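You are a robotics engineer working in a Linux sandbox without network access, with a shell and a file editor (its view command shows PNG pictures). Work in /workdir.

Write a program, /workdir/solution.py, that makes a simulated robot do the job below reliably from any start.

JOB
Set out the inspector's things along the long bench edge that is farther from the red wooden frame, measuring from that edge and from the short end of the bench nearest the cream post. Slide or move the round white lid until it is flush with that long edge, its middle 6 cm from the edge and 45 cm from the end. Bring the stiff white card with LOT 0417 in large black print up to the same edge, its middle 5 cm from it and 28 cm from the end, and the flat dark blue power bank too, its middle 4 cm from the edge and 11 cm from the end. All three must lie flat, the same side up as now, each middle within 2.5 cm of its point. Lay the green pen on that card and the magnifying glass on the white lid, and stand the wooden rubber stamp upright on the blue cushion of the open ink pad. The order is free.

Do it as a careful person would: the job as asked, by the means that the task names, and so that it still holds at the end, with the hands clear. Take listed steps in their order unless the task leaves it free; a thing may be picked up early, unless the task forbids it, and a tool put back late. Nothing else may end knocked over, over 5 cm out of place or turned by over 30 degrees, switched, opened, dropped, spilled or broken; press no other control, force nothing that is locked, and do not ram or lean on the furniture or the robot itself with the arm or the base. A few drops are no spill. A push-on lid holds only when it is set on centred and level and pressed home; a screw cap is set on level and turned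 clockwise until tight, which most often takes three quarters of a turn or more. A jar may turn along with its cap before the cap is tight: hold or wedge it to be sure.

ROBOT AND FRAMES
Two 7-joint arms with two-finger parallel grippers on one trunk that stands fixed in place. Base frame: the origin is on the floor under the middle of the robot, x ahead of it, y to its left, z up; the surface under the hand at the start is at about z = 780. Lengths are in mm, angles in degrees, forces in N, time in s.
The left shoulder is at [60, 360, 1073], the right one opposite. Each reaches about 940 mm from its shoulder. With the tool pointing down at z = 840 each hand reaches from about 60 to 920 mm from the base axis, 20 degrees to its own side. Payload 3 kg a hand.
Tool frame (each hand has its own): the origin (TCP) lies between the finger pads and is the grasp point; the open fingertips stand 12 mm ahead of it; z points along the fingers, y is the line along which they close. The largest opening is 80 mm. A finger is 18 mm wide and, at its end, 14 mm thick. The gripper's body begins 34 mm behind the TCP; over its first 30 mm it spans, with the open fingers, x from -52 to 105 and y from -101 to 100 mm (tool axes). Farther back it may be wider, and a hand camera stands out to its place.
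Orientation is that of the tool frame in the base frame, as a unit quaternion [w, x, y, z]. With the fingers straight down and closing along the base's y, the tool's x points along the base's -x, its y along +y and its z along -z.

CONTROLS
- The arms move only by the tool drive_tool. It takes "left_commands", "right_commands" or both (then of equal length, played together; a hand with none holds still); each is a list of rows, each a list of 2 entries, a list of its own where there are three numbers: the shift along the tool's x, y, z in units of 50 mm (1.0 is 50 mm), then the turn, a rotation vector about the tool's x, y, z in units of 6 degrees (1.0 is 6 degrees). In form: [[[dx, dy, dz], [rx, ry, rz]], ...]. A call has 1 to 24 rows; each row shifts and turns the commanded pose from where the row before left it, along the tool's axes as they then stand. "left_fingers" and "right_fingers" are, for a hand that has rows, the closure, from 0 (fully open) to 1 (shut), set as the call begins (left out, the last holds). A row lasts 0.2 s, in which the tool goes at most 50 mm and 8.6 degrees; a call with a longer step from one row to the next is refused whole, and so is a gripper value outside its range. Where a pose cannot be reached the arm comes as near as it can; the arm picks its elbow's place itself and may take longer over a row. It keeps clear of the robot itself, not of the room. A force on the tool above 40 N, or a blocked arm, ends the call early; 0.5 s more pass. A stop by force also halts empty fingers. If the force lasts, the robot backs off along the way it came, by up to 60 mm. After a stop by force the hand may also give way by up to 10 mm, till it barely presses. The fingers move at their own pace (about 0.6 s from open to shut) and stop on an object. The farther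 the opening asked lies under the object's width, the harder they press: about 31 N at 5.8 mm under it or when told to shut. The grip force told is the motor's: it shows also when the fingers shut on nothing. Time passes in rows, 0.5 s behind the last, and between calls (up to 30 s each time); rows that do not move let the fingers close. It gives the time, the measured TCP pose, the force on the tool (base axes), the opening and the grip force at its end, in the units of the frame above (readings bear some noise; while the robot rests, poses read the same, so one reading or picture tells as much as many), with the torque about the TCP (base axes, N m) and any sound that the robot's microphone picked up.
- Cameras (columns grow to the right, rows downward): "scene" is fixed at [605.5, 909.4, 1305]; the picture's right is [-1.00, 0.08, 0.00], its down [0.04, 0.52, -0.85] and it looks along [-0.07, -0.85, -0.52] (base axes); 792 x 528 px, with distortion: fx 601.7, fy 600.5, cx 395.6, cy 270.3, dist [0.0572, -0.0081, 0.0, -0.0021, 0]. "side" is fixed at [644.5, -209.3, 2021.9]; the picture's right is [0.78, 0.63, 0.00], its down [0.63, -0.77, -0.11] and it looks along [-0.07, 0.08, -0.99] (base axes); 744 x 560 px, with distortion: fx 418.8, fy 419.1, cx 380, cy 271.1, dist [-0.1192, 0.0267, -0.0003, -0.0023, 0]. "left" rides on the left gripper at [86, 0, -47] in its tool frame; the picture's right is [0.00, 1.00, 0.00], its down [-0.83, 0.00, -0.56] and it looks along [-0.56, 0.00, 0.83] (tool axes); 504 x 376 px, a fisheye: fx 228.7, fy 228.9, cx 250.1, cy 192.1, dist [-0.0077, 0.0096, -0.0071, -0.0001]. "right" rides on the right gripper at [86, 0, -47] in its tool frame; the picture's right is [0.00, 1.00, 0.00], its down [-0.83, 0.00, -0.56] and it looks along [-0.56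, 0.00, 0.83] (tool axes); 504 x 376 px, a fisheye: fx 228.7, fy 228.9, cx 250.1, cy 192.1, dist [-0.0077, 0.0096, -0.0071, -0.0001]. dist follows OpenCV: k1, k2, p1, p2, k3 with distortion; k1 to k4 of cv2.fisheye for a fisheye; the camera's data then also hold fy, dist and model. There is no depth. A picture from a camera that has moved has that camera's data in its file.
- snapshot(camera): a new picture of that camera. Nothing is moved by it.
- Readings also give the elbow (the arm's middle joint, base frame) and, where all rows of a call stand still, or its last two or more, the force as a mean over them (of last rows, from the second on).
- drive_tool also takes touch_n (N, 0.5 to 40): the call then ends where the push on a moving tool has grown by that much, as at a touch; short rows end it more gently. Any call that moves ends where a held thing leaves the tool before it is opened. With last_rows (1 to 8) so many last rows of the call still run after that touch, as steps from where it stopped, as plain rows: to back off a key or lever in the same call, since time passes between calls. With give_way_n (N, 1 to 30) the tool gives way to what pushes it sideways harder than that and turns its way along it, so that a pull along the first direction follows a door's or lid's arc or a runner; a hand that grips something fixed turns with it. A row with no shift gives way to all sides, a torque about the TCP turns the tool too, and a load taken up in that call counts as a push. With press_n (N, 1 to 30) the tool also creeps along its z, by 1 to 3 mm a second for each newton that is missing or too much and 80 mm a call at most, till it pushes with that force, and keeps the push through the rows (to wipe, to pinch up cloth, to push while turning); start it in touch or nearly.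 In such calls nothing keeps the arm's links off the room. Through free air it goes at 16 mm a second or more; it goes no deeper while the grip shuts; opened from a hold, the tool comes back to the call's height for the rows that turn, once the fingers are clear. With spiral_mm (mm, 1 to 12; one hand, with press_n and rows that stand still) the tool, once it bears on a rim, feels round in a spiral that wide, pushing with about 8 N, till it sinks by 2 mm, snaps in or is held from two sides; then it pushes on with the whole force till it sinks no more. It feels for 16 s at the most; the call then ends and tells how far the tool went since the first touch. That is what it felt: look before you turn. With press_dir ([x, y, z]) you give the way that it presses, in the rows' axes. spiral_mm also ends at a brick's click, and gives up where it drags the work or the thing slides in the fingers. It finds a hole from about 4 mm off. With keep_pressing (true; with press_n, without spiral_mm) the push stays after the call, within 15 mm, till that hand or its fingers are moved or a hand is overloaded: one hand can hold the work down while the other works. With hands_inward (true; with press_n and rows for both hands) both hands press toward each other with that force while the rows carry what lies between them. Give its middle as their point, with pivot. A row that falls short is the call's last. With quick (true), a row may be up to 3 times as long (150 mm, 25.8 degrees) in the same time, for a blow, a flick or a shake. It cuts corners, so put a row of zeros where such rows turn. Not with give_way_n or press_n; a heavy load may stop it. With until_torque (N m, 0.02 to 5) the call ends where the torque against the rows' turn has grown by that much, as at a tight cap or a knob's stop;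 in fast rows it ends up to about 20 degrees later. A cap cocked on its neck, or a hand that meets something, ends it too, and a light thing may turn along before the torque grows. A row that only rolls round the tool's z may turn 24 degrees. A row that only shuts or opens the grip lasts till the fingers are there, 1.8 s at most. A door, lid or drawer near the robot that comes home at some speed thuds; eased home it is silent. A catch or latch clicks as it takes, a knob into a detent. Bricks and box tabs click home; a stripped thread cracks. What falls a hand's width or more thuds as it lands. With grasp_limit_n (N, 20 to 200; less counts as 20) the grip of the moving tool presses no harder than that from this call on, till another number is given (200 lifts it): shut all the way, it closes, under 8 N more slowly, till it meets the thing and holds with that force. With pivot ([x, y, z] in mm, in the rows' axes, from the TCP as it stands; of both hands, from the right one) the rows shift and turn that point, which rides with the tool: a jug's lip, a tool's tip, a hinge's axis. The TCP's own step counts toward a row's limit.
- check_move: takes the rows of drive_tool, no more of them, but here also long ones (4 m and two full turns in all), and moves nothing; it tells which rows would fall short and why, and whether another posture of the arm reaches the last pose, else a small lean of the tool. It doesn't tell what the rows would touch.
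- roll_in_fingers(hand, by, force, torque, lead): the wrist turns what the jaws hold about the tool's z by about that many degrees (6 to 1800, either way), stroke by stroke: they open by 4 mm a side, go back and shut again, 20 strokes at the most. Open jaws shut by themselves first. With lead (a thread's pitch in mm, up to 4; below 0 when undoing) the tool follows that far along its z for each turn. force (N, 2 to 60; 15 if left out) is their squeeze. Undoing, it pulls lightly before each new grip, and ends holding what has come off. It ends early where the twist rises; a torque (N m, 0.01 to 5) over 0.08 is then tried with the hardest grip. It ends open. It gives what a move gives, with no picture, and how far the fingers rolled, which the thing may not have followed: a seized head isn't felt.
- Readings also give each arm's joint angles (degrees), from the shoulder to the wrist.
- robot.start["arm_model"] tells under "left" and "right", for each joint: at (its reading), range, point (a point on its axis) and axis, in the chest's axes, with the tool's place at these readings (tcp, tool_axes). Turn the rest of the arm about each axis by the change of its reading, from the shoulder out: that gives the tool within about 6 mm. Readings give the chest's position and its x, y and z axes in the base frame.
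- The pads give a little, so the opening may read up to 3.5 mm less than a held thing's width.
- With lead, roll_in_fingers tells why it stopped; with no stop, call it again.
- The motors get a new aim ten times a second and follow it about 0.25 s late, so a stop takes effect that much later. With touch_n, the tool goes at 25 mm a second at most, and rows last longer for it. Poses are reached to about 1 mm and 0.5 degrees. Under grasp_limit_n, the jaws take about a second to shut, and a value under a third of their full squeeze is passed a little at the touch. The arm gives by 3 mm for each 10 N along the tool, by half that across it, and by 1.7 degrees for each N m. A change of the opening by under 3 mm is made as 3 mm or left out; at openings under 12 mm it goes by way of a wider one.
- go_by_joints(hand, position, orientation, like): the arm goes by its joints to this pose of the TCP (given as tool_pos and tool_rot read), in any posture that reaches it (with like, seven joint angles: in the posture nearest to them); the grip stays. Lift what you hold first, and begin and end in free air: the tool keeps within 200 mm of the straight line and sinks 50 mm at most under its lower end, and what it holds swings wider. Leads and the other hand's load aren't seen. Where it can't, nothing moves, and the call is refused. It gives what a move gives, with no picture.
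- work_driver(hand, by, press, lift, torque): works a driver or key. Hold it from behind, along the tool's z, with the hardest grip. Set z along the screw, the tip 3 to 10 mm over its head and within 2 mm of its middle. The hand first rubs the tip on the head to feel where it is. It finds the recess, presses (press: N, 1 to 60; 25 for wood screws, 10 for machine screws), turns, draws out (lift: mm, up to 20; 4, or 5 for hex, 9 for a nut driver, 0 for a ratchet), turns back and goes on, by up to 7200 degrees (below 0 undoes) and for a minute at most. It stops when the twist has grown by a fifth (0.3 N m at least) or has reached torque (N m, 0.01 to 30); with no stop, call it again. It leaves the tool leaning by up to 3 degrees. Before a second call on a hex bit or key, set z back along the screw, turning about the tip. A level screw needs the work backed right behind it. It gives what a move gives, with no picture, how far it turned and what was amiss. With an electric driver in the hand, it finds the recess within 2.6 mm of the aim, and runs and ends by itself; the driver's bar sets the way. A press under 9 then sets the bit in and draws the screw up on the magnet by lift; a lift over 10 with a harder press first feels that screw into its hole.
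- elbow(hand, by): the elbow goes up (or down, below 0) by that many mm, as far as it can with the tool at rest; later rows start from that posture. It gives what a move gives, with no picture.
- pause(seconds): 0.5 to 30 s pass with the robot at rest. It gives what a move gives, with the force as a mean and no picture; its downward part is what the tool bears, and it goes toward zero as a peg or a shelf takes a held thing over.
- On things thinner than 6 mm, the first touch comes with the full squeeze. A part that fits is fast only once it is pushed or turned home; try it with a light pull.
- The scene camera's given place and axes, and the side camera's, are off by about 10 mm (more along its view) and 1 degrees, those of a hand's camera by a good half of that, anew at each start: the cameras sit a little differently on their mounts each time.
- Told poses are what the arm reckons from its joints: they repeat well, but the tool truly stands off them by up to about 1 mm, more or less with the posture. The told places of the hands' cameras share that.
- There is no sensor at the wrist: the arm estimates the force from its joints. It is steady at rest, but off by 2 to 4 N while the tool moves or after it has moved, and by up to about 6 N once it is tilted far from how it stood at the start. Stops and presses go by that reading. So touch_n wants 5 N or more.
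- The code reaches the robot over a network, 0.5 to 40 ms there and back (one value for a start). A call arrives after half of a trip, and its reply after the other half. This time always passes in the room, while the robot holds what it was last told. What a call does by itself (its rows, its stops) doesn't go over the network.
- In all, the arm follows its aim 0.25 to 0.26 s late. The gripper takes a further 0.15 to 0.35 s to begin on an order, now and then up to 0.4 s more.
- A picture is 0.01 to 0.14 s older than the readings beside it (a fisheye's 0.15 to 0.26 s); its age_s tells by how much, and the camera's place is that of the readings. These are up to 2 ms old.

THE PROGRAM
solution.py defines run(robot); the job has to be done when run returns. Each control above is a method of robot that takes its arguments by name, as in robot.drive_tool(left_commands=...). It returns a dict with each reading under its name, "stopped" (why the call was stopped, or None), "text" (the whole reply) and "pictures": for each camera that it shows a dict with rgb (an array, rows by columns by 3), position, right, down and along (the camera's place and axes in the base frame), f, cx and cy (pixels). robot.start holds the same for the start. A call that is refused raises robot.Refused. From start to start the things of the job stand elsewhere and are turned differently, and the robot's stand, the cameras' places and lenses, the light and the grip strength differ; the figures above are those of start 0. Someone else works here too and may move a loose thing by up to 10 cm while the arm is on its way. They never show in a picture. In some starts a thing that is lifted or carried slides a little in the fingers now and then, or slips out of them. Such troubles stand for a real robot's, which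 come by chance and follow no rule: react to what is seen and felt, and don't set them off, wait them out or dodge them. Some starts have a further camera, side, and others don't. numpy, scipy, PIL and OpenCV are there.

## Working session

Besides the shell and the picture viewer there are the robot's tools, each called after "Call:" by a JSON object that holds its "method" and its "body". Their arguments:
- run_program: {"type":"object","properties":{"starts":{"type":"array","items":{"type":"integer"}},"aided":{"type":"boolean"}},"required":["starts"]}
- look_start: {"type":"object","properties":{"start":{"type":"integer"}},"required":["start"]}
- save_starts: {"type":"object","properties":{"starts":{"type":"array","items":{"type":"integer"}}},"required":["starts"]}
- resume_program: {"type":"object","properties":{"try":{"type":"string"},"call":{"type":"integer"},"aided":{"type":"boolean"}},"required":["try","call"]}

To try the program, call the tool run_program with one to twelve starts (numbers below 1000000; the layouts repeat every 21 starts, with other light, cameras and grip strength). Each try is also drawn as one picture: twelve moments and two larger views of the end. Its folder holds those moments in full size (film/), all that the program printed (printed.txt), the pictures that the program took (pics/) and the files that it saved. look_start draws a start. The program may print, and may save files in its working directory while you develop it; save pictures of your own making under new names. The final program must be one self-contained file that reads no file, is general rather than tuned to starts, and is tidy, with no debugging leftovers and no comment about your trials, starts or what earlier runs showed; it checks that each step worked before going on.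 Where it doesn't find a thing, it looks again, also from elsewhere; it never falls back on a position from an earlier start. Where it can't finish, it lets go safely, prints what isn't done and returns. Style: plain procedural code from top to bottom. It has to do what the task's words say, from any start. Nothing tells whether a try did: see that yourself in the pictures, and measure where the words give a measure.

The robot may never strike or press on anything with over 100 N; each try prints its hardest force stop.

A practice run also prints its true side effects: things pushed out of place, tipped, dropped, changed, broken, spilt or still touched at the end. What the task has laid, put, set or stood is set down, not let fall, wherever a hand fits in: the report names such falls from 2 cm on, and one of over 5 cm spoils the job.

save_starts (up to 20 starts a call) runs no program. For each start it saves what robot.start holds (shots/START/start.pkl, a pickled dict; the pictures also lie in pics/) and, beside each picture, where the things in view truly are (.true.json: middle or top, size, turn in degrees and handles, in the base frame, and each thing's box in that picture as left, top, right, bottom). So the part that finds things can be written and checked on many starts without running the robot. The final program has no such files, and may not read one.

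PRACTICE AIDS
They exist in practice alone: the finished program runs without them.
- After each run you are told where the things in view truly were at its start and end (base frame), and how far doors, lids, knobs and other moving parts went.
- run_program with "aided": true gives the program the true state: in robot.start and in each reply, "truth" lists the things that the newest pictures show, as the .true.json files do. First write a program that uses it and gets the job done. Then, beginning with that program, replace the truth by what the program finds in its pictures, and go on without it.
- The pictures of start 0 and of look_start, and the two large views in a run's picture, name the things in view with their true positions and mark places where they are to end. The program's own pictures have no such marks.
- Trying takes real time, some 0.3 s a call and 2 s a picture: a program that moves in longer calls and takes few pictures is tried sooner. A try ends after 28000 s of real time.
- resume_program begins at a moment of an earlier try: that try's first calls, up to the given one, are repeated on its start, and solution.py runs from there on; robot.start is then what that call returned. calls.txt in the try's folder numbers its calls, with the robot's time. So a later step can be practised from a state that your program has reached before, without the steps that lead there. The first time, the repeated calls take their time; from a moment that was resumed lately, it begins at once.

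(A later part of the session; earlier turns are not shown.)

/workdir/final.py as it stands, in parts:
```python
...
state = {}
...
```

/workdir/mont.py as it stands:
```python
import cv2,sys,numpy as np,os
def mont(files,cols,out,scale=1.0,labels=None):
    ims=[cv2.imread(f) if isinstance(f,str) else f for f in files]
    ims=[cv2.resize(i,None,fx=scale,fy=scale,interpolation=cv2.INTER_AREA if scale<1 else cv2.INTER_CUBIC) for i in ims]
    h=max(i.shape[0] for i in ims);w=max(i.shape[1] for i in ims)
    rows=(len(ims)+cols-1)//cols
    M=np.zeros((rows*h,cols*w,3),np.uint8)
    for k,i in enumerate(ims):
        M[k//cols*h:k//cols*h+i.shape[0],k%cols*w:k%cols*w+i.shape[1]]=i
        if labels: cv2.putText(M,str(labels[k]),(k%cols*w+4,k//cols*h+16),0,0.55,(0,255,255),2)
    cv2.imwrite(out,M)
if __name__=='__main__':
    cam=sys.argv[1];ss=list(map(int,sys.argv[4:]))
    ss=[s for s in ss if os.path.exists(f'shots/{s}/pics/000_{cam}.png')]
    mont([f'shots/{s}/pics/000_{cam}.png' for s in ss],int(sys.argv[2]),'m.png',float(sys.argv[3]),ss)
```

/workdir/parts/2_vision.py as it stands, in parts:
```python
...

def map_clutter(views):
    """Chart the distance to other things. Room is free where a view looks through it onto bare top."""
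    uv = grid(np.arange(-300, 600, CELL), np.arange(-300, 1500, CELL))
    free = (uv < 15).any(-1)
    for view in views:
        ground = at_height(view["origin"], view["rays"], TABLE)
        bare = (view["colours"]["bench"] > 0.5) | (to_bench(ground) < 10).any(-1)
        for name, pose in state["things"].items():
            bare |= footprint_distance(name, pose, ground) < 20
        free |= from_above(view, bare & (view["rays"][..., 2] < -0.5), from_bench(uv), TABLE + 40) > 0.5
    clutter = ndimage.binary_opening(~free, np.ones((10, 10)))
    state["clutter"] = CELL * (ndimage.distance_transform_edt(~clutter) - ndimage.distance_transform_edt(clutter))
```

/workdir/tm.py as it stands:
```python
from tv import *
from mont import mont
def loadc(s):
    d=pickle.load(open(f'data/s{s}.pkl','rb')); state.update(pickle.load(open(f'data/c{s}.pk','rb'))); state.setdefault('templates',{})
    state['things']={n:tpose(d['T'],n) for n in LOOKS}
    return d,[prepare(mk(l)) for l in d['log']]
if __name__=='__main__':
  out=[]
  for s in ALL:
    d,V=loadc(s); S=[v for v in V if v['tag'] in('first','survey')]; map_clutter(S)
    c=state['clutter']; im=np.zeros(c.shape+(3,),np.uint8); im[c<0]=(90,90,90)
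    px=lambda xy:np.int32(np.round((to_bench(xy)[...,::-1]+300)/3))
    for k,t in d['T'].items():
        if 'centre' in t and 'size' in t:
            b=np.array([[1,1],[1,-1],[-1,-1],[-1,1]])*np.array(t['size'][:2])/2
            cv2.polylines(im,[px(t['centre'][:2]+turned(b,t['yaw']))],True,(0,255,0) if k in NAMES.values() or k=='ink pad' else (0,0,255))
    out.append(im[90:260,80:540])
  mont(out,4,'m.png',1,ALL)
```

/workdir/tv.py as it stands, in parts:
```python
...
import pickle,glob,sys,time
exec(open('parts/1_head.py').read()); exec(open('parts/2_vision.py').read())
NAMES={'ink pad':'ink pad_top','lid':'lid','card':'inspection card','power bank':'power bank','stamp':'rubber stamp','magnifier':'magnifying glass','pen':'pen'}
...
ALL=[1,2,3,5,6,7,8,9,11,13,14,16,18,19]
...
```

View /workdir/m.png

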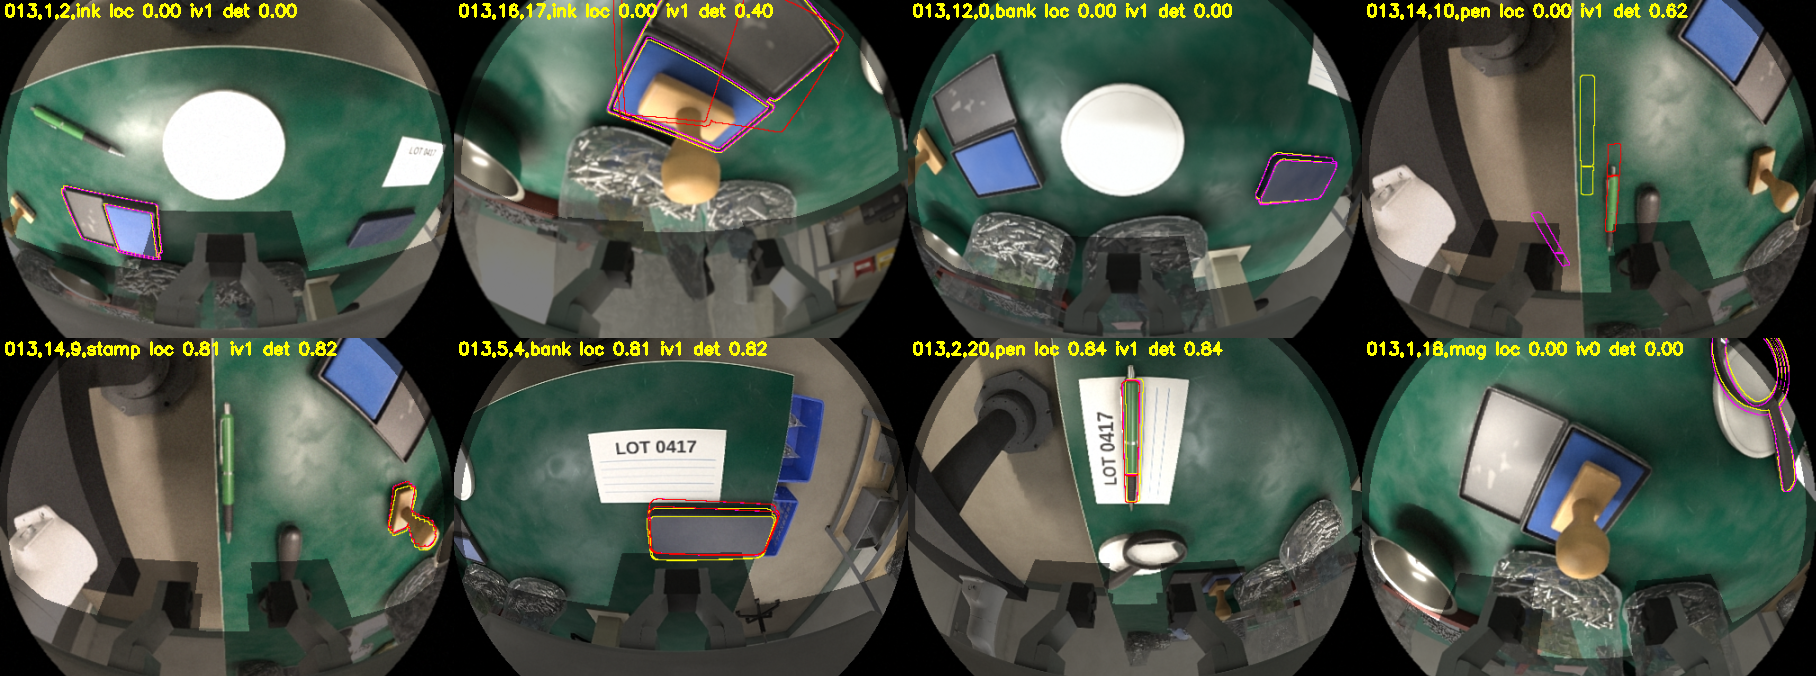

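```bash
cd /workdir && cat > tm2.py <<'E'
from tm import *
import tm,tv
src=open('parts/2_vision.py').read(); src=src[src.index('def map_clutter'):]
R={}
for s in ALL:
    d,V=loadc(s); S=[v for v in V if v['tag'] in('first','survey')]
    for z in (15,25,40):
        exec(src.replace('TABLE + 40',f'TABLE + {z}'),tv.__dict__); tv.map_clutter(S); c=state['clutter']
        R.setdefault(z,[]).append([ (np.argmax((c[:, (300+a)//3:(300+b)//3]<0).any(1))*3-300) for a,b in ((150,290),(310,465),(475,630),(690,830),(870,1040))])
for z,r in R.items(): print(z,'post,bag1,bag2,bowl,big: min',np.min(r,0),'med',np.median(r,0),'max',np.max(r,0))
print('true ~385, 290, 292, 301, 357')
E
python3 tm2.py
```

```text
15 post,bag1,bag2,bowl,big: min [366 288 285 342 357] med [369.  288.  288.  352.5 357. ] max [369 291 291 357 360]
25 post,bag1,bag2,bowl,big: min [354 282 282 330 345] med [360. 285. 282. 336. 348.] max [360 285 285 342 351]
40 post,bag1,bag2,bowl,big: min [342 279 273 315 327] med [346.5 279.  276.  318.  333. ] max [378 282 276 321 336]
true ~385, 290, 292, 301, 357
```

```bash
cd /workdir && wc -l parts/*.py && cat parts/1_head.py
```

```text
  164 parts/1_head.py
  293 parts/2_vision.py
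   68 parts/3_track.py
  263 parts/4_plan.py
  225 parts/5_move.py
 1013 total
"""Set out the inspector's things along the bench edge.

The robot stands at the long edge away from the red frame, with the cream post's end of the
bench to its left. The hand cameras survey the bench and are calibrated against each other's
views. Then one step at a time is planned, checked from close by, carried out and checked again.

Lengths are in mm and angles in degrees. A thing's pose is [x, y, z of its underside, yaw];
a hand's pose is [x, y, z of the TCP, yaw, tilt], with the fingers down at a tilt of zero.
Bench coordinates are the distances from the long edge and from the short end.
"""
from itertools import product

import cv2
import numpy as np
from scipy import ndimage
from scipy.optimize import least_squares
from scipy.spatial.transform import Rotation

TABLE = 780.0
SIDES = {"left": 1, "right": -1}
GOALS = {"lid": (60, 450), "card": (50, 280), "power bank": (40, 110)}
BASES = {"stamp": "ink pad", "magnifier": "lid", "pen": "card"}
ORDER = ("lid", "power bank", "card", "pen", "magnifier", "stamp")

# How a thing looks: for each colour, level slices through it as rounded rectangles
# (x, y, z, half length, half width, corner radius, wall thickness or 0 if solid).
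LOOKS = {
    "ink pad": {
        "blue": [(0, 0, 14, 50, 31, 1, 0)],
        "plain": [(0, 36, 2, 54, 71, 4, 0), (0, 0, 15, 54, 35, 4, 0), (0, 72, 9, 54, 35, 4, 0)],
    },
    "lid": {"white": [(0, 0, 9, 58, 58, 58, 0)]},
    "card": {"white": [(0, 0, 0.8, 63.5, 38, 0, 0)]},
    "power bank": {
        "plain": [(0, 0, 3, 70, 34, 10, 0), (0, 0, 13, 70, 34, 10, 0)],
        "navy": [(0, 0, 14, 68, 32, 9, 0)],
    },
    "stamp": {
        "wood": [(0, 0, z, 31, 13, 2, 0) for z in (5, 11, 17)]
        + [(0, 0, z, r, r, r, 0) for z, r in
           ((24, 8), (31, 7.5), (38, 9), (45, 12), (52, 14.5), (59, 15.5), (66, 13.5), (72, 8))],
    },
    "magnifier": {
        "dark": [(52.5, 0, z, 42, 42, 42, 5) for z in (4, 9, 14)]
        + [(-66, 0, 9, 31, 12, 12, 0), (-35, 0, 9, 20, 10, 10, 0), (-10, 0, 9, 25, 8, 4, 0)],
    },
    "pen": {"lime": [(-21.5, 0, 5, 41.5, 5.5, 3, 0)], "dark": [(37, 0, 5, 17, 5.5, 2, 0)]},
}

# The room a thing takes up, as rounded boxes (x, y, half length, half width, corner radius, height).
SOLIDS = {
    "ink pad": [(0, 0, 55, 36, 4, 14), (0, 72, 55, 36, 4, 14)],
    "lid": [(0, 0, 58, 58, 58, 9.5)],
    "card": [(0, 0, 63.5, 38, 0, 0.8)],
    "power bank": [(0, 0, 70, 34, 8, 15)],
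    "stamp": [(0, 0, 31, 15, 2, 20), (0, 0, 16, 16, 16, 78)],
    "magnifier": [(52.5, 0, 42, 42, 42, 16), (-42, 0, 55, 12, 10, 18)],
    "pen": [(0, 0, 71, 6, 5, 11)],
}

SYMMETRY = {"ink pad": 360, "lid": 10, "card": 180, "power bank": 180, "stamp": 180, "magnifier": 360, "pen": 360}

# Things that are lifted: places to grip along them, the fingertips' height, the opening, the width.
GRIPS = {
    "power bank": ((0, -15, 15), 3, 80, 68),
    "stamp": ((0,), 45, 56, 31),
    "magnifier": ((-8, -18), 2, 44, 16),
    "pen": ((0, -15, 15), 2, 36, 10.5),
}
# Ways to lie on a base, the best first: shifts along the thing, shifts across it, and turns.
RESTS = {
    "stamp": ((0, -6, 6), (0, -4, 4), (0, -5, 5)),
    "magnifier": ((-8, 0, -16), (0, -8, 8), range(0, 180, 15)),
    "pen": ((0, -10, 10), (0, -10, 10), (0, -10, 10, -20, 20)),
}

# The hand as discs: the body (x, y, z, radius in the tool frame), and a finger from its inner face.
BODY = [(0, y, -34, 33) for y in (-70, -35, 0, 35, 70)] + [(-22, 0, -34, 31), (50, 0, -34, 22), (84, 0, -34, 22),
                                                           (0, 0, -130, 52)]
FINGER = [(7, 12, 10), (14, -10, 15)]
SHOULDER = np.array([60, 360, 1073])
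TILTS = (0, -8, -15, -25, 12, 24)
LANES = (140, 100, 65, 35)
HOVER = TABLE + 125
PARKED = {"left": np.array([330.0, 580, 1050, 0, 0]), "right": np.array([330.0, -580, 1050, 0, 0])}
# Where the bench is looked at from: the hand, its bench coordinates, its height and its yaw.
STATIONS = [
    ("right", 150, 520, 220, 75), ("right", 110, 620, 260, 0), ("right", 150, 620, 200, -70),
    ("right", 110, 900, 260, 0), ("right", 150, 900, 200, 75),
    ("left", 150, 190, 200, -75), ("left", 110, 280, 260, 0), ("left", 150, 440, 220, 75),
]
AMPLE, ENOUGH, BRUSHING = 15, 4, -6  # margins of room and reach

FOLLOW = 0.8  # the most that a dragged thing follows of the fingers' way
MOST_TRIES = 24
STILL = [[0, 0, 0], [0, 0, 0]]

STRIP = (330, 1150)  # the part of the bench that is searched, from the edge and from the end
CELL = 3.0
# The overlap that a fit needs where a thing is expected, and where it is not.
FAIR_FIT = 0.5
SURE_FIT = {"ink pad": 0.8, "lid": 0.78, "card": 0.76, "power bank": 0.62, "stamp": 0.62, "magnifier": 0.58, "pen": 0.68}

state = {}


# ---------------------------------------------------------------- geometry

def turned(xy, degrees):
    """Points turned about the origin."""
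    xy = np.asarray(xy, float)
    c, s = np.cos(np.radians(degrees)), np.sin(np.radians(degrees))
    return np.stack([c * xy[..., 0] - s * xy[..., 1], s * xy[..., 0] + c * xy[..., 1]], -1)


def wrapped(degrees, period=360):
    return (degrees + period / 2) % period - period / 2


def in_frame(xy, pose):
    """Base points in the frame of a thing."""
    return turned(xy - pose[:2], -pose[3])


def from_bench(uv):
    return state["corner"] + turned(np.asarray(uv, float) * [1, -1], state["skew"])


def to_bench(xy):
    return turned(xy - state["corner"], -state["skew"]) * [1, -1]


def box_distance(xy, x, y, half_x, half_y, radius):
    """Signed distance from points to a rounded rectangle."""
    a = np.abs(xy[..., 0] - x) - (half_x - radius)
    b = np.abs(xy[..., 1] - y) - (half_y - radius)
    return np.hypot(np.maximum(a, 0), np.maximum(b, 0)) + np.minimum(np.maximum(a, b), 0) - radius


def footprint_distance(name, pose, xy):
    return np.min([box_distance(in_frame(xy, pose), *box[:5]) for box in SOLIDS[name]], 0)


def stepped(waypoints, stride):
    """Poses along straight legs, at most a stride and a small turn apart."""
    poses = []
    for a, b in zip(waypoints, waypoints[1:]):
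        steps = max(np.linalg.norm(b[:3] - a[:3]) / stride, np.linalg.norm(b[3:] - a[3:]) / 6.5, 1)
        poses.extend(np.linspace(a, b, int(np.ceil(steps)) + 1)[1:])
    return np.array(poses)


def raised(pose, z):
    return np.r_[pose[:2], z, pose[3:]]


def grid(xs, ys):
    return np.stack(np.meshgrid(xs, ys, indexing="ij"), -1).astype(float)


def ramp(value, zero, one):
    return np.clip((value - zero) / (one - zero), 0, 1)
```

```bash
cd /workdir && cat parts/2_vision.py
```

```text
# ---------------------------------------------------------------- pictures

def colour_maps(rgb, fingers):
    """How well each pixel matches each colour that matters, with the fingers' grey as neutral."""
    rgb = cv2.GaussianBlur(rgb.astype(np.float32), (0, 0), 0.7)
    grey = np.median(rgb[fingers], 0) * [1.035, 0.98, 1.0]
    rgb *= np.float32(np.clip(grey.mean() / grey, 0.85, 1.18))
    red, green, blue = rgb[..., 0], rgb[..., 1], rgb[..., 2]
    light = rgb.mean(-1)
    g_r, b_g, r_b = ((a - b) / (light + 15) for a, b in ((green, red), (blue, green), (red, blue)))
    least_green = np.interp(light, [60, 100, 135, 170, 200], [0.19, 0.14, 0.10, 0.07, 0.06])
    greenish = ramp(g_r / least_green, 0.5, 1.5) * ramp(b_g, 0.07, 0.01)
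    lime = ramp(g_r, 0.05, 0.2) * ramp(r_b / (np.abs(g_r) + 0.1), -0.36, -0.16) * ramp(b_g, -0.10, -0.22)
    white = ramp(light, 135, 205) * ramp(np.abs(r_b), 0.3, 0.2) * (1 - greenish * ramp(light, 225, 200))
    wood = ramp(r_b, 0.14, 0.3) * ramp(g_r, 0.1, 0.02) * ramp(g_r / (np.abs(r_b) + 0.01), -0.85, -0.7)
    return {
        "bench": greenish * (1 - lime) * (1 - white), "lime": lime, "white": white, "wood": wood,
        "plain": (1 - greenish) * ramp(light, 215, 185),
        "blue": ramp(b_g, 0.18, 0.32) * ramp(r_b, -0.25, -0.42),
        "navy": ramp(b_g, 0.0, 0.07) * ramp(r_b, -0.55, -0.42) * ramp(light, 215, 185),
        "dark": ramp(g_r / least_green, 0.85, 0.35) * ramp(light, 185, 140) * (1 - wood),
    }


def lens_angle(picture, angle):
    k = picture["dist"]
    return angle * (1 + k[0] * angle ** 2 + k[1] * angle ** 4 + k[2] * angle ** 6 + k[3] * angle ** 8)


def camera_rays(picture):
    """The sight line of each pixel of a fisheye, in the camera's axes."""
    height, width = picture["rgb"].shape[:2]
    column, row = np.meshgrid(np.arange(width), np.arange(height))
    x, y = (column - picture["cx"]) / picture["f"], (row - picture["cy"]) / picture["fy"]
    radius = np.hypot(x, y) + 1e-9
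    angles = np.linspace(0, 1.5, 300)
    angle = np.interp(radius, lens_angle(picture, angles), angles)
    return np.stack([np.sin(angle) * x / radius, np.sin(angle) * y / radius, np.cos(angle)], -1)


def camera_pose(picture, error):
    """A camera's place and axes, given the shift and turn by which it sits off on its mount."""
    axes = np.stack([picture["right"], picture["down"], picture["along"]], 1)
    return picture["position"] + axes @ error[:3], axes @ Rotation.from_rotvec(error[3:], degrees=True).as_matrix()


def prepare(view):
    """Work out a view's sight lines, its colours, and which pixels can tell where a colour is."""
    own_rays = camera_rays(view["picture"])
    view["origin"], view["axes"] = camera_pose(view["picture"], state["mount"][view["hand"]])
    view["rays"] = own_rays @ view["axes"].T
    start, rays = (view["origin"] - view["tcp"]) @ view["tool"], view["rays"] @ view["tool"]
    in_lens = own_rays[..., 2] > 0.48
    view["open"] = in_lens & (view["rays"][..., 2] < -0.25)
    for face in (-12, 14, 10):
        hit = start + rays * ((face - start[0]) / np.minimum(rays[..., :1], -1e-3))
        off_finger = np.abs(np.abs(hit[..., 1]) - view["gap"] / 2 - 13)
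        view["open"] &= ~(((off_finger < 19) & (hit[..., 2] < 18)) | (hit[..., 2] < -15))
    fingers = in_lens & (off_finger < 5) & (np.abs(hit[..., 2] + 18) < 10)
    view["colours"] = colour_maps(view["picture"]["rgb"], fingers)

    no_stamp = view["open"] & (ndimage.maximum_filter(view["colours"]["wood"], 3) < 0.5)
    on_bench = (to_bench(at_height(view["origin"], view["rays"], TABLE)) > 2).all(-1)
    view["usable"] = {"white": view["open"], "blue": no_stamp, "lime": no_stamp, "wood": view["open"] & on_bench}
    view["usable"].update(dict.fromkeys(("plain", "dark", "navy"), no_stamp & on_bench))
    return view


def pixels_of(view, xy, z):
    """Where points at height z show in a view, as columns and rows."""
    picture = view["picture"]
    q = (np.concatenate([xy, np.full_like(xy[..., :1], z)], -1) - view["origin"]) @ view["axes"]
    radius = np.hypot(q[..., 0], q[..., 1]) + 1e-9
    scale = lens_angle(picture, np.minimum(np.arctan2(radius, q[..., 2]), 1.5)) / radius
    return (np.float32(picture["cx"] + picture["f"] * scale * q[..., 0]),
            np.float32(picture["cy"] + picture["fy"] * scale * q[..., 1]))


def from_above(view, image, xy, z):
    """An image of the view laid out on a level grid of points; zero where they are hidden."""
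    return cv2.remap(np.float32(image * view["open"]), *pixels_of(view, xy, z), cv2.INTER_LINEAR)


def at_height(origin, rays, z):
    return origin[:2] + rays[..., :2] * ((z - origin[2]) / np.minimum(rays[..., 2:], -1e-3))


def outline_distance(slices, pose, origin, rays):
    """How far sight lines pass outside a thing's outline; below zero where they hit it."""
    nearest = np.inf
    for x, y, z, half_x, half_y, radius, wall in slices:
        d = box_distance(in_frame(at_height(origin, rays, pose[2] + z), pose), x, y, half_x, half_y, radius)
        nearest = np.minimum(nearest, np.maximum(d, -d - wall) if wall else d)
    return nearest


def middle_height(name):
    return np.mean([piece[2] for piece in next(iter(LOOKS[name].values()))])


def in_view(view, name, pose):
    """Whether a thing at this pose and its surroundings would show, and steeply enough."""
    points = grid(np.arange(-120, 121, 5), np.arange(-120, 121, 5))
    around = footprint_distance(name, np.zeros(4), points) < 10
    shown = from_above(view, 1, pose[:2] + turned(points, pose[3]), pose[2] + middle_height(name))
    sight = view["origin"] - pose[:3]
    return shown[around].mean() > 0.85 and sight[2] > 0.55 * np.linalg.norm(sight)


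def doubt(view, pose):
    """About how far off a place may be that is measured in this view."""
    sight = view["origin"] - pose[:3]
    return sight @ sight / sight[2] / 350


def fit(view, name, pose):
    """Move a thing's outline onto the picture. Gives the pose and the overlap, from 0 to 1."""
    pose = np.array(pose, float)
    span = np.linalg.norm(view["origin"] - pose[:3])
    near = (view["rays"] @ (pose[:3] - view["origin"]) > np.sqrt(max(span ** 2 - 135 ** 2, 0)))
    pools = []
    for colour, slices in LOOKS[name].items():
        pool = near & view["usable"][colour]
        pools.append((slices, view["rays"][pool], view["colours"][colour][pool]))

    def layers(band):
        for slices, rays, match in pools:
            d = outline_distance(slices, pose, view["origin"], rays)
            yield slices, rays, match, d, np.flatnonzero(np.abs(d) < band)

    for softness in (4.0, 2.0, max(0.8, span / 300)):
        samples = [(slices, rays[rim][::len(rim) // 1200 + 1], match[rim][::len(rim) // 1200 + 1])
                   for slices, rays, match, _, rim in layers(3 * softness + 3)]
        if len(samples[0][1]) < 30:
            return pose, 0.0

        def misfit(step):
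            trial = pose + [step[0], step[1], 0, step[2]]
            return np.concatenate([
                0.5 - 0.5 * np.tanh(outline_distance(slices, trial, view["origin"], rays) / softness) - match
                for slices, rays, match in samples] + [0.02 * step])

        step = least_squares(misfit, np.zeros(3), method="lm", xtol=1e-2, ftol=1e-3, max_nfev=40).x
        pose += [step[0], step[1], 0, step[2]]
    overlaps = []
    for _, _, match, d, _ in layers(0):
        inside, around = d < -span / 500, (d > span / 250) & (d < 9)
        if inside.any() and around.any():
            overlaps.append(match[inside].mean() * (1 - match[around].mean()))
    if len(overlaps) < len(pools) or not in_view(view, name, pose):
        return pose, 0.0
    return pose, float(0.65 * overlaps[0] + 0.35 * overlaps[-1])


def templates(name):
    """A thing's outline from above at each yaw: positive inside, negative just around it."""
    if name not in state["templates"]:
        points = grid(CELL * np.arange(-42, 43), CELL * np.arange(-42, 43))
        rays = np.concatenate([points, np.full_like(points[..., :1], -1e5)], -1)
        state["templates"][name] = {}
        for yaw in range(0, SYMMETRY[name], 10):
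            masks = []
            for slices in LOOKS[name].values():
                d = outline_distance(slices, np.array([0, 0, 0, yaw]), np.array([0, 0, 1e5]), rays)
                inside, around = d < 1, (d > 3) & (d < 12)
                masks.append(np.float32(inside / inside.sum() - around / around.sum()))
            state["templates"][name][yaw] = masks
    return state["templates"][name]


def search(view, name, z):
    """The likeliest few poses of a thing on the part of the bench that a view shows."""
    u = np.arange(-150, STRIP[0] + 130, CELL)
    v = to_bench(view["origin"][:2])[1] + np.arange(-540, 540, CELL)
    xy = from_bench(grid(u, v)[:, ::-1])
    plans = [from_above(view, view["colours"][colour] * view["usable"][colour], xy, z + middle_height(name))
             for colour in LOOKS[name]]
    yaws = list(templates(name))
    scores = np.array([
        sum(share * cv2.matchTemplate(plan, mask, cv2.TM_CCORR) for plan, mask, share in zip(plans, masks, (1, 0.5)))
        for masks in templates(name).values()])
    xy = xy[42:-42, 42:-42]
    uv = to_bench(xy)
    best = scores.max(0) * ((uv > -10) & (uv < STRIP)).all(-1)
    poses = []
    while len(poses) < 3 and best.max() > 0.25:
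        i, j = np.unravel_index(best.argmax(), best.shape)
        poses.append(np.array([*xy[i, j], z, yaws[scores[:, i, j].argmax()] + state["skew"]]))
        best[np.linalg.norm(xy - xy[i, j], axis=-1) < 40] = 0
    if name == "stamp":
        poses = [pose + [0, 0, 0, yaw] for pose in poses[:2] for yaw in (0, 60, 120)]
    return poses


def detect(view, name, z=TABLE):
    """The best fit of a thing in a view, as pose and overlap."""
    fits = [fit(view, name, pose) for pose in search(view, name, z)]
    return max(fits, key=lambda found: found[1], default=(None, 0.0))


# ---------------------------------------------------------------- the bench and the cameras

def border_points(view, along_edge):
    """Points where the green top begins, scanning in from the long edge or from the short end."""
    x, y = view["origin"][:2]
    if along_edge:
        xy = grid(y + np.arange(-300, 300, 6), np.arange(150, 800))[..., ::-1]
    else:
        xy = grid(state["corner"][0] + np.arange(15, 270, 4), y + np.arange(400, -250, -1))
    green, shown = from_above(view, view["colours"]["bench"], xy, TABLE), from_above(view, 1, xy, TABLE)
    inside = ndimage.minimum_filter1d(green, 15, axis=1, origin=-7) > 0.5
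    lines = np.flatnonzero(inside.any(1))
    first = inside[lines].argmax(1)
    clear = (first > 12) & (shown[lines, first - 12] > 0.9)
    return xy[lines[clear], first[clear]]


def consensus_line(along, across, slopes):
    """Slope and offset of the line that most of the points lie on."""
    options = []
    for slope in slopes:
        offsets = np.sort(across - slope * along)
        counts = np.searchsorted(offsets, offsets + 6) - np.arange(len(offsets))
        options.append((counts.max(), slope, offsets[counts.argmax()] + 3))
    _, slope, offset = max(options)
    on_line = np.abs(across - slope * along - offset) < 4
    if len(slopes) > 1:
        slope = np.polyfit(along[on_line], across[on_line], 1)[0]
    return slope, np.median((across - slope * along)[on_line])


def find_bench(views):
    """Find the bench's corner and the direction of its long edge. False if they aren't in view."""
    edge = np.concatenate([border_points(view, True) for view in views])
    if len(edge) < 30:
        return False
    slope, x0 = consensus_line(edge[:, 1], edge[:, 0], np.arange(-0.2, 0.2, 0.005))
    state["corner"] = np.array([x0 + slope * edge[:, 1].max(), 0])
    end = np.concatenate([border_points(view, False) for view in views if view["hand"] == "left"])
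    if len(end) < 20:
        return False
    _, y0 = consensus_line(end[:, 0], end[:, 1], [-slope])
    state["corner"] = np.linalg.solve([[1, -slope], [slope, 1]], [x0, y0])
    state["skew"] = -np.degrees(np.arctan(slope))
    return True


def calibrate(sightings):
    """Find how each camera sits on its mount, so that all views put each thing at one place."""
    names = sorted({name for _, name, _ in sightings})
    heights = [pose[2] + middle_height(name) for _, name, pose in sightings]
    rays = [(np.append(pose[:2], z) - view["origin"]) @ view["axes"]
            for (view, _, pose), z in zip(sightings, heights)]

    def misfit(values):
        mount, places = dict(zip(SIDES, values[:12].reshape(2, 6))), values[12:].reshape(-1, 2)
        errors = [values[:12] / np.tile([5, 5, 10, 0.6, 0.6, 0.6], 2) / 2]
        for (view, name, pose), ray, z in zip(sightings, rays, heights):
            origin, axes = camera_pose(view["picture"], mount[view["hand"]])
            errors.append((at_height(origin, axes @ ray, z) - places[names.index(name)]) / doubt(view, pose))
        return np.concatenate(errors)

    places = [np.median([pose[:2] for _, seen, pose in sightings if seen == name], 0) for name in names]
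    guess = np.concatenate([state["mount"][hand] for hand in SIDES] + places)
    values = least_squares(misfit, guess, loss="cauchy", f_scale=1.5, max_nfev=60).x
    state["mount"] = dict(zip(SIDES, values[:12].reshape(2, 6)))


def agreed_sightings(views):
    """Each thing's best fit in any of the views, and the fits in other views that agree with it."""
    sightings = []
    for name in LOOKS:
        found = [(view, *detect(view, name)) for view in views]
        _, best_pose, best_overlap = max(found, key=lambda entry: entry[2])
        sightings += [(view, name, pose) for view, pose, overlap in found
                      if overlap > max(FAIR_FIT, best_overlap - 0.25)
                      and np.linalg.norm(pose[:2] - best_pose[:2]) < 45
                      and abs(wrapped(pose[3] - best_pose[3], SYMMETRY[name])) < 20]
    return sightings


def map_clutter(views):
    """Chart the distance to other things. Room is free where a view looks through it onto bare top."""
    uv = grid(np.arange(-300, 600, CELL), np.arange(-300, 1500, CELL))
    free = (uv < 15).any(-1)
    for view in views:
        ground = at_height(view["origin"], view["rays"], TABLE)
        bare = (view["colours"]["bench"] > 0.5) | (to_bench(ground) < 10).any(-1)
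        for name, pose in state["things"].items():
            bare |= footprint_distance(name, pose, ground) < 20
        free |= from_above(view, bare & (view["rays"][..., 2] < -0.5), from_bench(uv), TABLE + 40) > 0.5
    clutter = ndimage.binary_opening(~free, np.ones((10, 10)))
    state["clutter"] = CELL * (ndimage.distance_transform_edt(~clutter) - ndimage.distance_transform_edt(clutter))
```

```bash
cd /workdir && cat parts/3_track.py parts/4_plan.py
```

```text
# ---------------------------------------------------------------- keeping track of the things

def support(name, xy):
    """The flat thing that a loose thing rests on with its middle at xy, if any, and its height."""
    if name in BASES:
        for other, pose in state["things"].items():
            if other not in BASES and footprint_distance(other, pose, xy) < 0:
                return other, pose[2] + SOLIDS[other][0][5]
    return None, TABLE


def settled(view, name, pose, overlap):
    """A fit, made again at the height of what the thing turns out to rest on."""
    z = support(name, pose[:2])[1]
    return (pose, overlap) if abs(z - pose[2]) < 2 else fit(view, name, raised(pose, z))


def observe(view):
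    """Update the things' poses from a view. A thing that isn't where it should be is forgotten."""
    things, seen = state["things"], set()
    for name in LOOKS:
        known = things.get(name)
        if known is not None and not in_view(view, name, known):
            continue
        pose, overlap = (None, 0.0) if known is None else settled(view, name, *fit(view, name, known))
        found = overlap > FAIR_FIT and np.linalg.norm(pose[:2] - known[:2]) < 15
        if overlap < SURE_FIT[name] + 0.05:
            elsewhere, better = detect(view, name)
            if better > FAIR_FIT:
                elsewhere, better = settled(view, name, elsewhere, better)
            if better > overlap + 0.1 * found:
                found = found and better <= SURE_FIT[name]
                pose, overlap = (pose, overlap) if found else (elsewhere, better)
        taken = pose is not None and name not in BASES and any(
            footprint_distance(other, things[other], pose[:2]) < 0 for other in things
            if other != name and other not in BASES)
        if found or (overlap > SURE_FIT[name] and not taken):
            error = doubt(view, pose)
            if known is None or error < 1.2 * state["doubts"][name] or np.linalg.norm(pose[:2] - known[:2]) > 4 + 6 * error:
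                things[name], state["doubts"][name] = pose, error
            seen.add(name)
        elif known is not None and np.linalg.norm(view["origin"] - known[:3]) < 330:
            state["last known"][name] = things.pop(name)
    return seen


def is_done(name):
    things = state["things"]
    if name not in things:
        return False
    if name in GOALS:
        return bool((np.abs(to_bench(things[name][:2]) - GOALS[name]) < (6, 15)).all())
    base = BASES[name]
    if not is_ready(name):
        return False
    shift, turn = in_frame(things[name][:2], things[base]), things[name][3] - things[base][3]
    if name == "stamp":
        corners = shift + turned(grid((-31, 31), (-15, 15)), turn)
        return bool((np.abs(corners) < (48, 29)).all())
    return bool(footprint_distance(base, things[base], things[name][:2]) < (-30 if name == "magnifier" else -18))


def is_ready(name):
    """Whether the thing is found, and the base that it goes on is in its place."""
    base = BASES.get(name)
    return name in state["things"] and (base is None or (is_done(base) if base in GOALS else base in state["things"]))


# ---------------------------------------------------------------- room and reach

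def tool_rotation(poses):
    return Rotation.from_euler("ZY", poses[..., 3:] + [0, 180], degrees=True)


def wrist_roll(hand, poses):
    """How far the arm's last joint is from the middle of its range."""
    azimuth = np.degrees(np.arctan2(poses[..., 1] - SHOULDER[1] * SIDES[hand], poses[..., 0] - SHOULDER[0]))
    return poses[..., 3] - azimuth + 45 * SIDES[hand]


def unwound(hand, poses):
    """The same poses, with the whole turns of yaw that the wrist can follow."""
    poses, roll = np.array(poses, float), wrist_roll(hand, np.asarray(poses))
    poses[..., 3] += wrapped(roll) - roll
    return poses


def as_discs(centres, radii):
    return np.dstack([centres, np.broadcast_to(radii, centres.shape[:2])])


def hand_discs(poses, gap):
    """The hand at each pose as level discs: x, y, the height of the underside, and the radius."""
    parts = np.array(BODY + [(0, side * (gap / 2 + y), z, radius) for side in (1, -1) for y, z, radius in FINGER])
    centres = poses[:, None, :3] + parts[:, :3] @ tool_rotation(poses).as_matrix().transpose(0, 2, 1)
    centres[..., 2] -= parts[:, 3] * np.abs(np.sin(np.radians(poses[:, 4:])))
    return as_discs(centres, parts[:, 3])


def thing_discs(name, poses):
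    """A thing at each pose as level discs."""
    parts = []
    for x, y, half_x, half_y, radius, _ in SOLIDS[name]:
        xs, ys = (np.linspace(-half, half, 1 + int(np.ceil(half / 8))) for half in (half_x - radius, half_y - radius))
        parts += [(x + a, y + b, radius) for a in xs for b in ys]
    parts = np.array(parts)
    shifts = turned(parts[:, :2], poses[:, 3:4])
    return as_discs(poses[:, None, :3] + np.pad(shifts, ((0, 0), (0, 0), (0, 1))), parts[:, 2])


def gap_to(name, pose, discs):
    """How far discs are from a thing. Heights are known better, so room above it counts more."""
    xy = in_frame(discs[..., :2], pose)
    return np.min([np.maximum(box_distance(xy, *box[:5]) - discs[..., 3], 3 * (discs[..., 2] - pose[2] - box[5]))
                   for box in SOLIDS[name]], 0)


def clearance(discs, ignore):
    """For each set of discs, the least distance to the clutter and to the things not ignored."""
    cells = np.moveaxis(to_bench(discs[..., :2]) + 300, -1, 0) / CELL
    gaps = [ndimage.map_coordinates(state["clutter"], cells, order=1, mode="nearest") - discs[..., 3]]
    gaps += [gap_to(name, pose, discs) for name, pose in state["things"].items() if name not in ignore]
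    return np.min(gaps, (0, 2))


def arm_margin(hand, poses, gap, ignore):
    """For each pose, the least of the hand's clearance, the reach to spare and the roll to spare."""
    axis = tool_rotation(poses).apply([0, 0, 1])
    flange = poses[:, :3] - 207 * axis - SHOULDER * [1, SIDES[hand], 1]
    along = (flange * axis).sum(1)
    stretch = np.hypot(along, np.linalg.norm(flange - along[:, None] * axis, axis=1) - 88)
    discs = hand_discs(poses, gap)
    return np.min([clearance(discs, ignore), discs[:, :len(BODY), 2].min(1) - TABLE,
                   (710 - stretch) / 2, (150 - np.abs(wrist_roll(hand, poses))) / 2], 0)


def toll(margins, wanted=AMPLE):
    """The cost of a way along which there are these margins."""
    lack = np.maximum(wanted - margins, 0)
    return lack.max() + 0.1 * lack.sum()


def posture_cost(hand, poses):
    """Prefer an upright hand, an easy wrist, and to go on as the hand now stands."""
    change = np.abs(poses[:, 3:] - hand_pose(hand)[3:]).sum(1)
    return (0.15 * np.abs(poses[:, 4]) + 0.008 * np.abs(wrist_roll(hand, poses) - 45 * SIDES[hand])
            + (np.minimum(0.05 * change, 1.5) if hand == state["working"] else 2))


def best_route(start, end, margins_at):
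    """The best way between two poses of a hand: straight, or by a lane along the bench's edge."""
    routes = [[start, end]]
    for lane in LANES:
        a, b = (np.r_[from_bench([lane, to_bench(pose[:2])[1]]), pose[2:]] for pose in (start, end))
        routes += [[start, a, *turn, b, end] for turn in ([], [np.r_[a[:3], b[3:]]], [np.r_[b[:3], a[3:]]])]
    options = []
    for route in routes:
        margins = margins_at(stepped(route, 15))
        options.append((toll(margins) + 0.03 * len(margins), margins.min(), route))
    return min(options, key=lambda option: option[0])


# ---------------------------------------------------------------- planning a step

def goal_spots(name):
    """Poses in which a thing would be set out, each followed by a cost."""
    if name in GOALS:
        yaws = (state["skew"] + 90, state["skew"] - 90) if name in GRIPS else (state["things"][name][3],)
        return np.array([(*from_bench(np.add(GOALS[name], (0, shift))), TABLE, yaw, 0.5 * abs(shift))
                         for shift in (0, -5, 5, -10, 10) for yaw in yaws])
    base = state["things"][BASES[name]]
    spots = []
    for along, across, turn, flip in product(*RESTS[name], (0, 180)):
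        yaw = base[3] + turn + flip
        cost = 0.3 * np.hypot(along - RESTS[name][0][0], across) + (0 if name == "magnifier" else 0.2 * abs(turn))
        spots.append((*(base[:2] + turned((along, across), yaw)), base[2] + SOLIDS[BASES[name]][0][5], yaw, cost))
    spots = np.array(spots)
    discs = thing_discs(name, spots)
    spots[:, 4] += 0.15 * np.maximum(discs[..., 3] - to_bench(discs[..., :2])[..., 0], 0).max(1)
    return spots


def aside_spots(name, keep_clear):
    """Free poses for a thing that has to wait, clear of some discs; the nearer its goal, the better."""
    pose = state["things"][name]
    goal = GOALS.get(name) or GOALS.get(BASES[name]) or to_bench(pose[:2])
    spots = np.array([(*from_bench((u, v)), TABLE, pose[3] + turn, 0.03 * np.hypot(u - goal[0], v - goal[1]))
                      for u in range(40, 260, 20) for v in range(80, 1000, 20)
                      for turn in ((0, 45, -45, 90, -90) if name in BASES else (0,))])
    discs = thing_discs(name, spots)
    free = (clearance(discs, {name}) > 8) & ((to_bench(discs[..., :2]).min(2) - discs[..., 3]).min(1) > 0)
    for other in GOALS:
        if other != name and other in state["things"] and not is_done(other):
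            free &= gap_to(other, goal_spots(other)[0], discs).min(1) > 12
    spots = spots[free][np.argsort(spots[free, 4])]
    return np.array([spot for spot in spots[:600] if gap_to(name, spot, keep_clear).min(initial=99) > 8])


def plan_carry(name, spots, ignore, onto):
    """Choose the hand, the grip, the spot and the way to lift a thing and set it down."""
    pose = state["things"][name]
    offsets, tips, opening, width = GRIPS[name]
    turns = range(0, 360, 15) if name == "stamp" else (0, 180)
    offset, turn, tilt, index = np.array(list(product(offsets, turns, TILTS, range(len(spots))))).T
    height = tips + 12 * np.cos(np.radians(tilt)) + 9 * np.abs(np.sin(np.radians(tilt)))
    spot_room = clearance(thing_discs(name, spots), ignore | {name, onto})[index]

    def gripping(hand, at):
        xy = at[..., :2] + offset[:, None] * turned((1, 0), at[..., 3])
        return unwound(hand, np.column_stack([xy, at[..., 2] + height, at[..., 3] + turn, tilt]))

    options = []
    for hand in SIDES:
        picks, places = gripping(hand, pose), gripping(hand, spots[index])
        margins = np.min([arm_margin(hand, picks, opening, ignore | {name, support(name, pose[:2])[0]}),
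                          arm_margin(hand, places, opening, ignore | {name, onto}), spot_room], 0)
        costs = (2 * np.maximum(AMPLE - margins, 0) + spots[index, 4] + 0.15 * np.abs(offset - offsets[0])
                 + posture_cost(hand, picks) + 0.015 * np.abs(places[:, 3] - picks[:, 3]))
        options += [(costs[i], margins[i], hand, picks[i], places[i], spots[index[i], :4]) for i in costs.argsort()[:4]]

    plans = []
    for cost, margin, hand, pick, place, spot in sorted(options, key=lambda option: option[0])[:4]:
        def margins_at(poses):
            held = carried(pose, pick, poses)
            return np.min([arm_margin(hand, poses, width, ignore | {name}), to_bench(held[:, :2]).min(1) / 3 + 5,
                           clearance(thing_discs(name, held), ignore | {name})], 0)

        for lift in (30, 38, 50, 105):
            z = pick[2] - pose[2] + TABLE + lift
            way_cost, way_margin, route = best_route(raised(pick, z), raised(place, z), margins_at)
            plans.append({"cost": cost + way_cost + 0.2 * lift, "margin": min(margin, way_margin), "name": name,
                          "hand": hand, "start": pick, "route": route, "end": place, "spot": spot, "gap": opening})
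    plan = min(plans, key=lambda option: option["cost"])
    plan["swept"] = np.vstack([*hand_discs(np.array([plan["start"], plan["end"]]), opening),
                               *thing_discs(name, plan["spot"][None])])
    return plan


def carried(pose, pick, poses):
    """Where a thing that was gripped at pick is, for each pose of the hand."""
    turn = poses[:, 3] - pick[3]
    return np.column_stack([poses[:, :2] + turned(pose[:2] - pick[:2], turn),
                            poses[:, 2] + pose[2] - pick[2], pose[3] + turn])


def slide_path(name, spots, ignore):
    """The best way along the top to one of the spots: its margin, its first leg and its poses."""
    pose = state["things"][name]
    allowance = np.clip(ENOUGH + 2 - clearance(thing_discs(name, pose[None]), ignore)[0], 0, 10)
    options = []
    for spot in spots[:25]:
        end, leg = np.r_[spot[:2], pose[2:]], spot[:2] - pose[:2]
        vias = [leg]
        if np.linalg.norm(leg) > 30:
            vias += [leg / 2 + side * turned(leg, 90) / np.linalg.norm(leg) for side in (-90, -50, -25, 25, 50, 90)]
            vias += [corner for corner in (leg * (1, 0), leg * (0, 1)) if np.linalg.norm(corner) > 8]
        for via in vias:
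            if via is leg or to_bench(pose[:2] + via).min() > 35:
                path = stepped([pose, pose + np.r_[via, 0, 0], end], 8)
                margins = clearance(thing_discs(name, path), ignore) + allowance
                length = np.linalg.norm(via) + np.linalg.norm(leg - via)
                options.append((toll(margins, 9) + spot[4] + 0.04 * length, margins.min(), via, path))
    return min(options, key=lambda option: option[0])[1:]


def plan_slide(name, spots, ignore):
    """Plan one stroke with the shut fingers on top of a thing, which follows them only in part."""
    pose, ignore = state["things"][name], ignore | {name}
    path_margin, leg, path = slide_path(name, spots, ignore)
    distance = np.linalg.norm(leg) + 1e-6
    reaches = np.arange(60)
    room = reaches[footprint_distance(name, pose, pose[:2] + reaches[:, None] * leg / distance) < -14].max()
    options = []
    for hand, share, yaw in product(SIDES, (1, 0.5, 0), range(0, 360, 30)):
        behind = share * min(0.35 * distance, room, 28)
        travel = min(distance / FOLLOW + 1, (behind + room) / 0.55)
        poses = unwound(hand, [(*(pose[:2] + (t - behind) * leg / distance), pose[2] + SOLIDS[name][0][5] + 12, yaw, 0)
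                               for t in np.linspace(0, travel, 5)])
        poses[:, 3] = poses[0, 3]
        margin = arm_margin(hand, poses, 0, ignore).min()
        options.append({
            "cost": 2 * max(AMPLE - margin, 0) + 4 * (1 - share) + posture_cost(hand, poses)[0],
            "margin": min(margin, path_margin), "name": name, "hand": hand, "start": poses[0], "end": poses[-1],
            "spot": pose + np.r_[0.55 * travel * leg / distance, 0, 0], "gap": 0,
            "left to go": np.linalg.norm(path[-1] - pose)})
    plan = min(options, key=lambda option: option["cost"])
    plan["swept"] = np.vstack([*hand_discs(stepped([plan["start"], plan["end"]], 20), 0), *thing_discs(name, path)])
    return plan


def plan_move(name, spots, ignore=frozenset(), onto=None):
    return plan_carry(name, spots, ignore, onto) if name in GRIPS else plan_slide(name, spots, ignore)


def making_room(name, waiting):
    """Plans that would help a thing to its goal: to move what is in its way, or to bring it nearer."""
    pose, spots = state["things"][name], goal_spots(name)
    loose = [other for other in waiting if other != name]
    swept = plan_move(name, spots, set(loose), BASES.get(name))["swept"]
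    for other in loose:
        if gap_to(other, state["things"][other], swept).min() < ENOUGH:
            aside = aside_spots(other, swept)
            if len(aside):
                yield plan_move(other, aside[:120])
    if name in GRIPS:
        aside = aside_spots(name, np.zeros((0, 4)))
        far = np.linalg.norm(pose[:2] - spots[0, :2])
        nearer = [spot for spot in aside if np.linalg.norm(spot[:2] - spots[0, :2]) < far - 100]
        if nearer:
            yield plan_move(name, np.array(nearer[::len(nearer) // 120 + 1]))


def next_plan():
    """The next step of the job, or None if there is none to be taken."""
    waiting = [name for name in ORDER if name in state["things"] and state["tries"][name] < MOST_TRIES
               and (not is_done(name) or name == state["sliding"])]
    plans = []
    for name in filter(is_ready, waiting):
        plan = plan_move(name, goal_spots(name), onto=BASES.get(name))
        if is_done(name) and (plan["left to go"] < 4 or plan["margin"] < ENOUGH):
            continue
        if plan["margin"] >= ENOUGH:
            return plan
        plans.append(plan)
    for plan in plans:
        for other_plan in making_room(plan["name"], [name for name in waiting if not is_done(name)]):
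            if other_plan["margin"] >= ENOUGH:
                return other_plan
    return max((plan for plan in plans if plan["margin"] > BRUSHING), key=lambda plan: plan["margin"], default=None)
```

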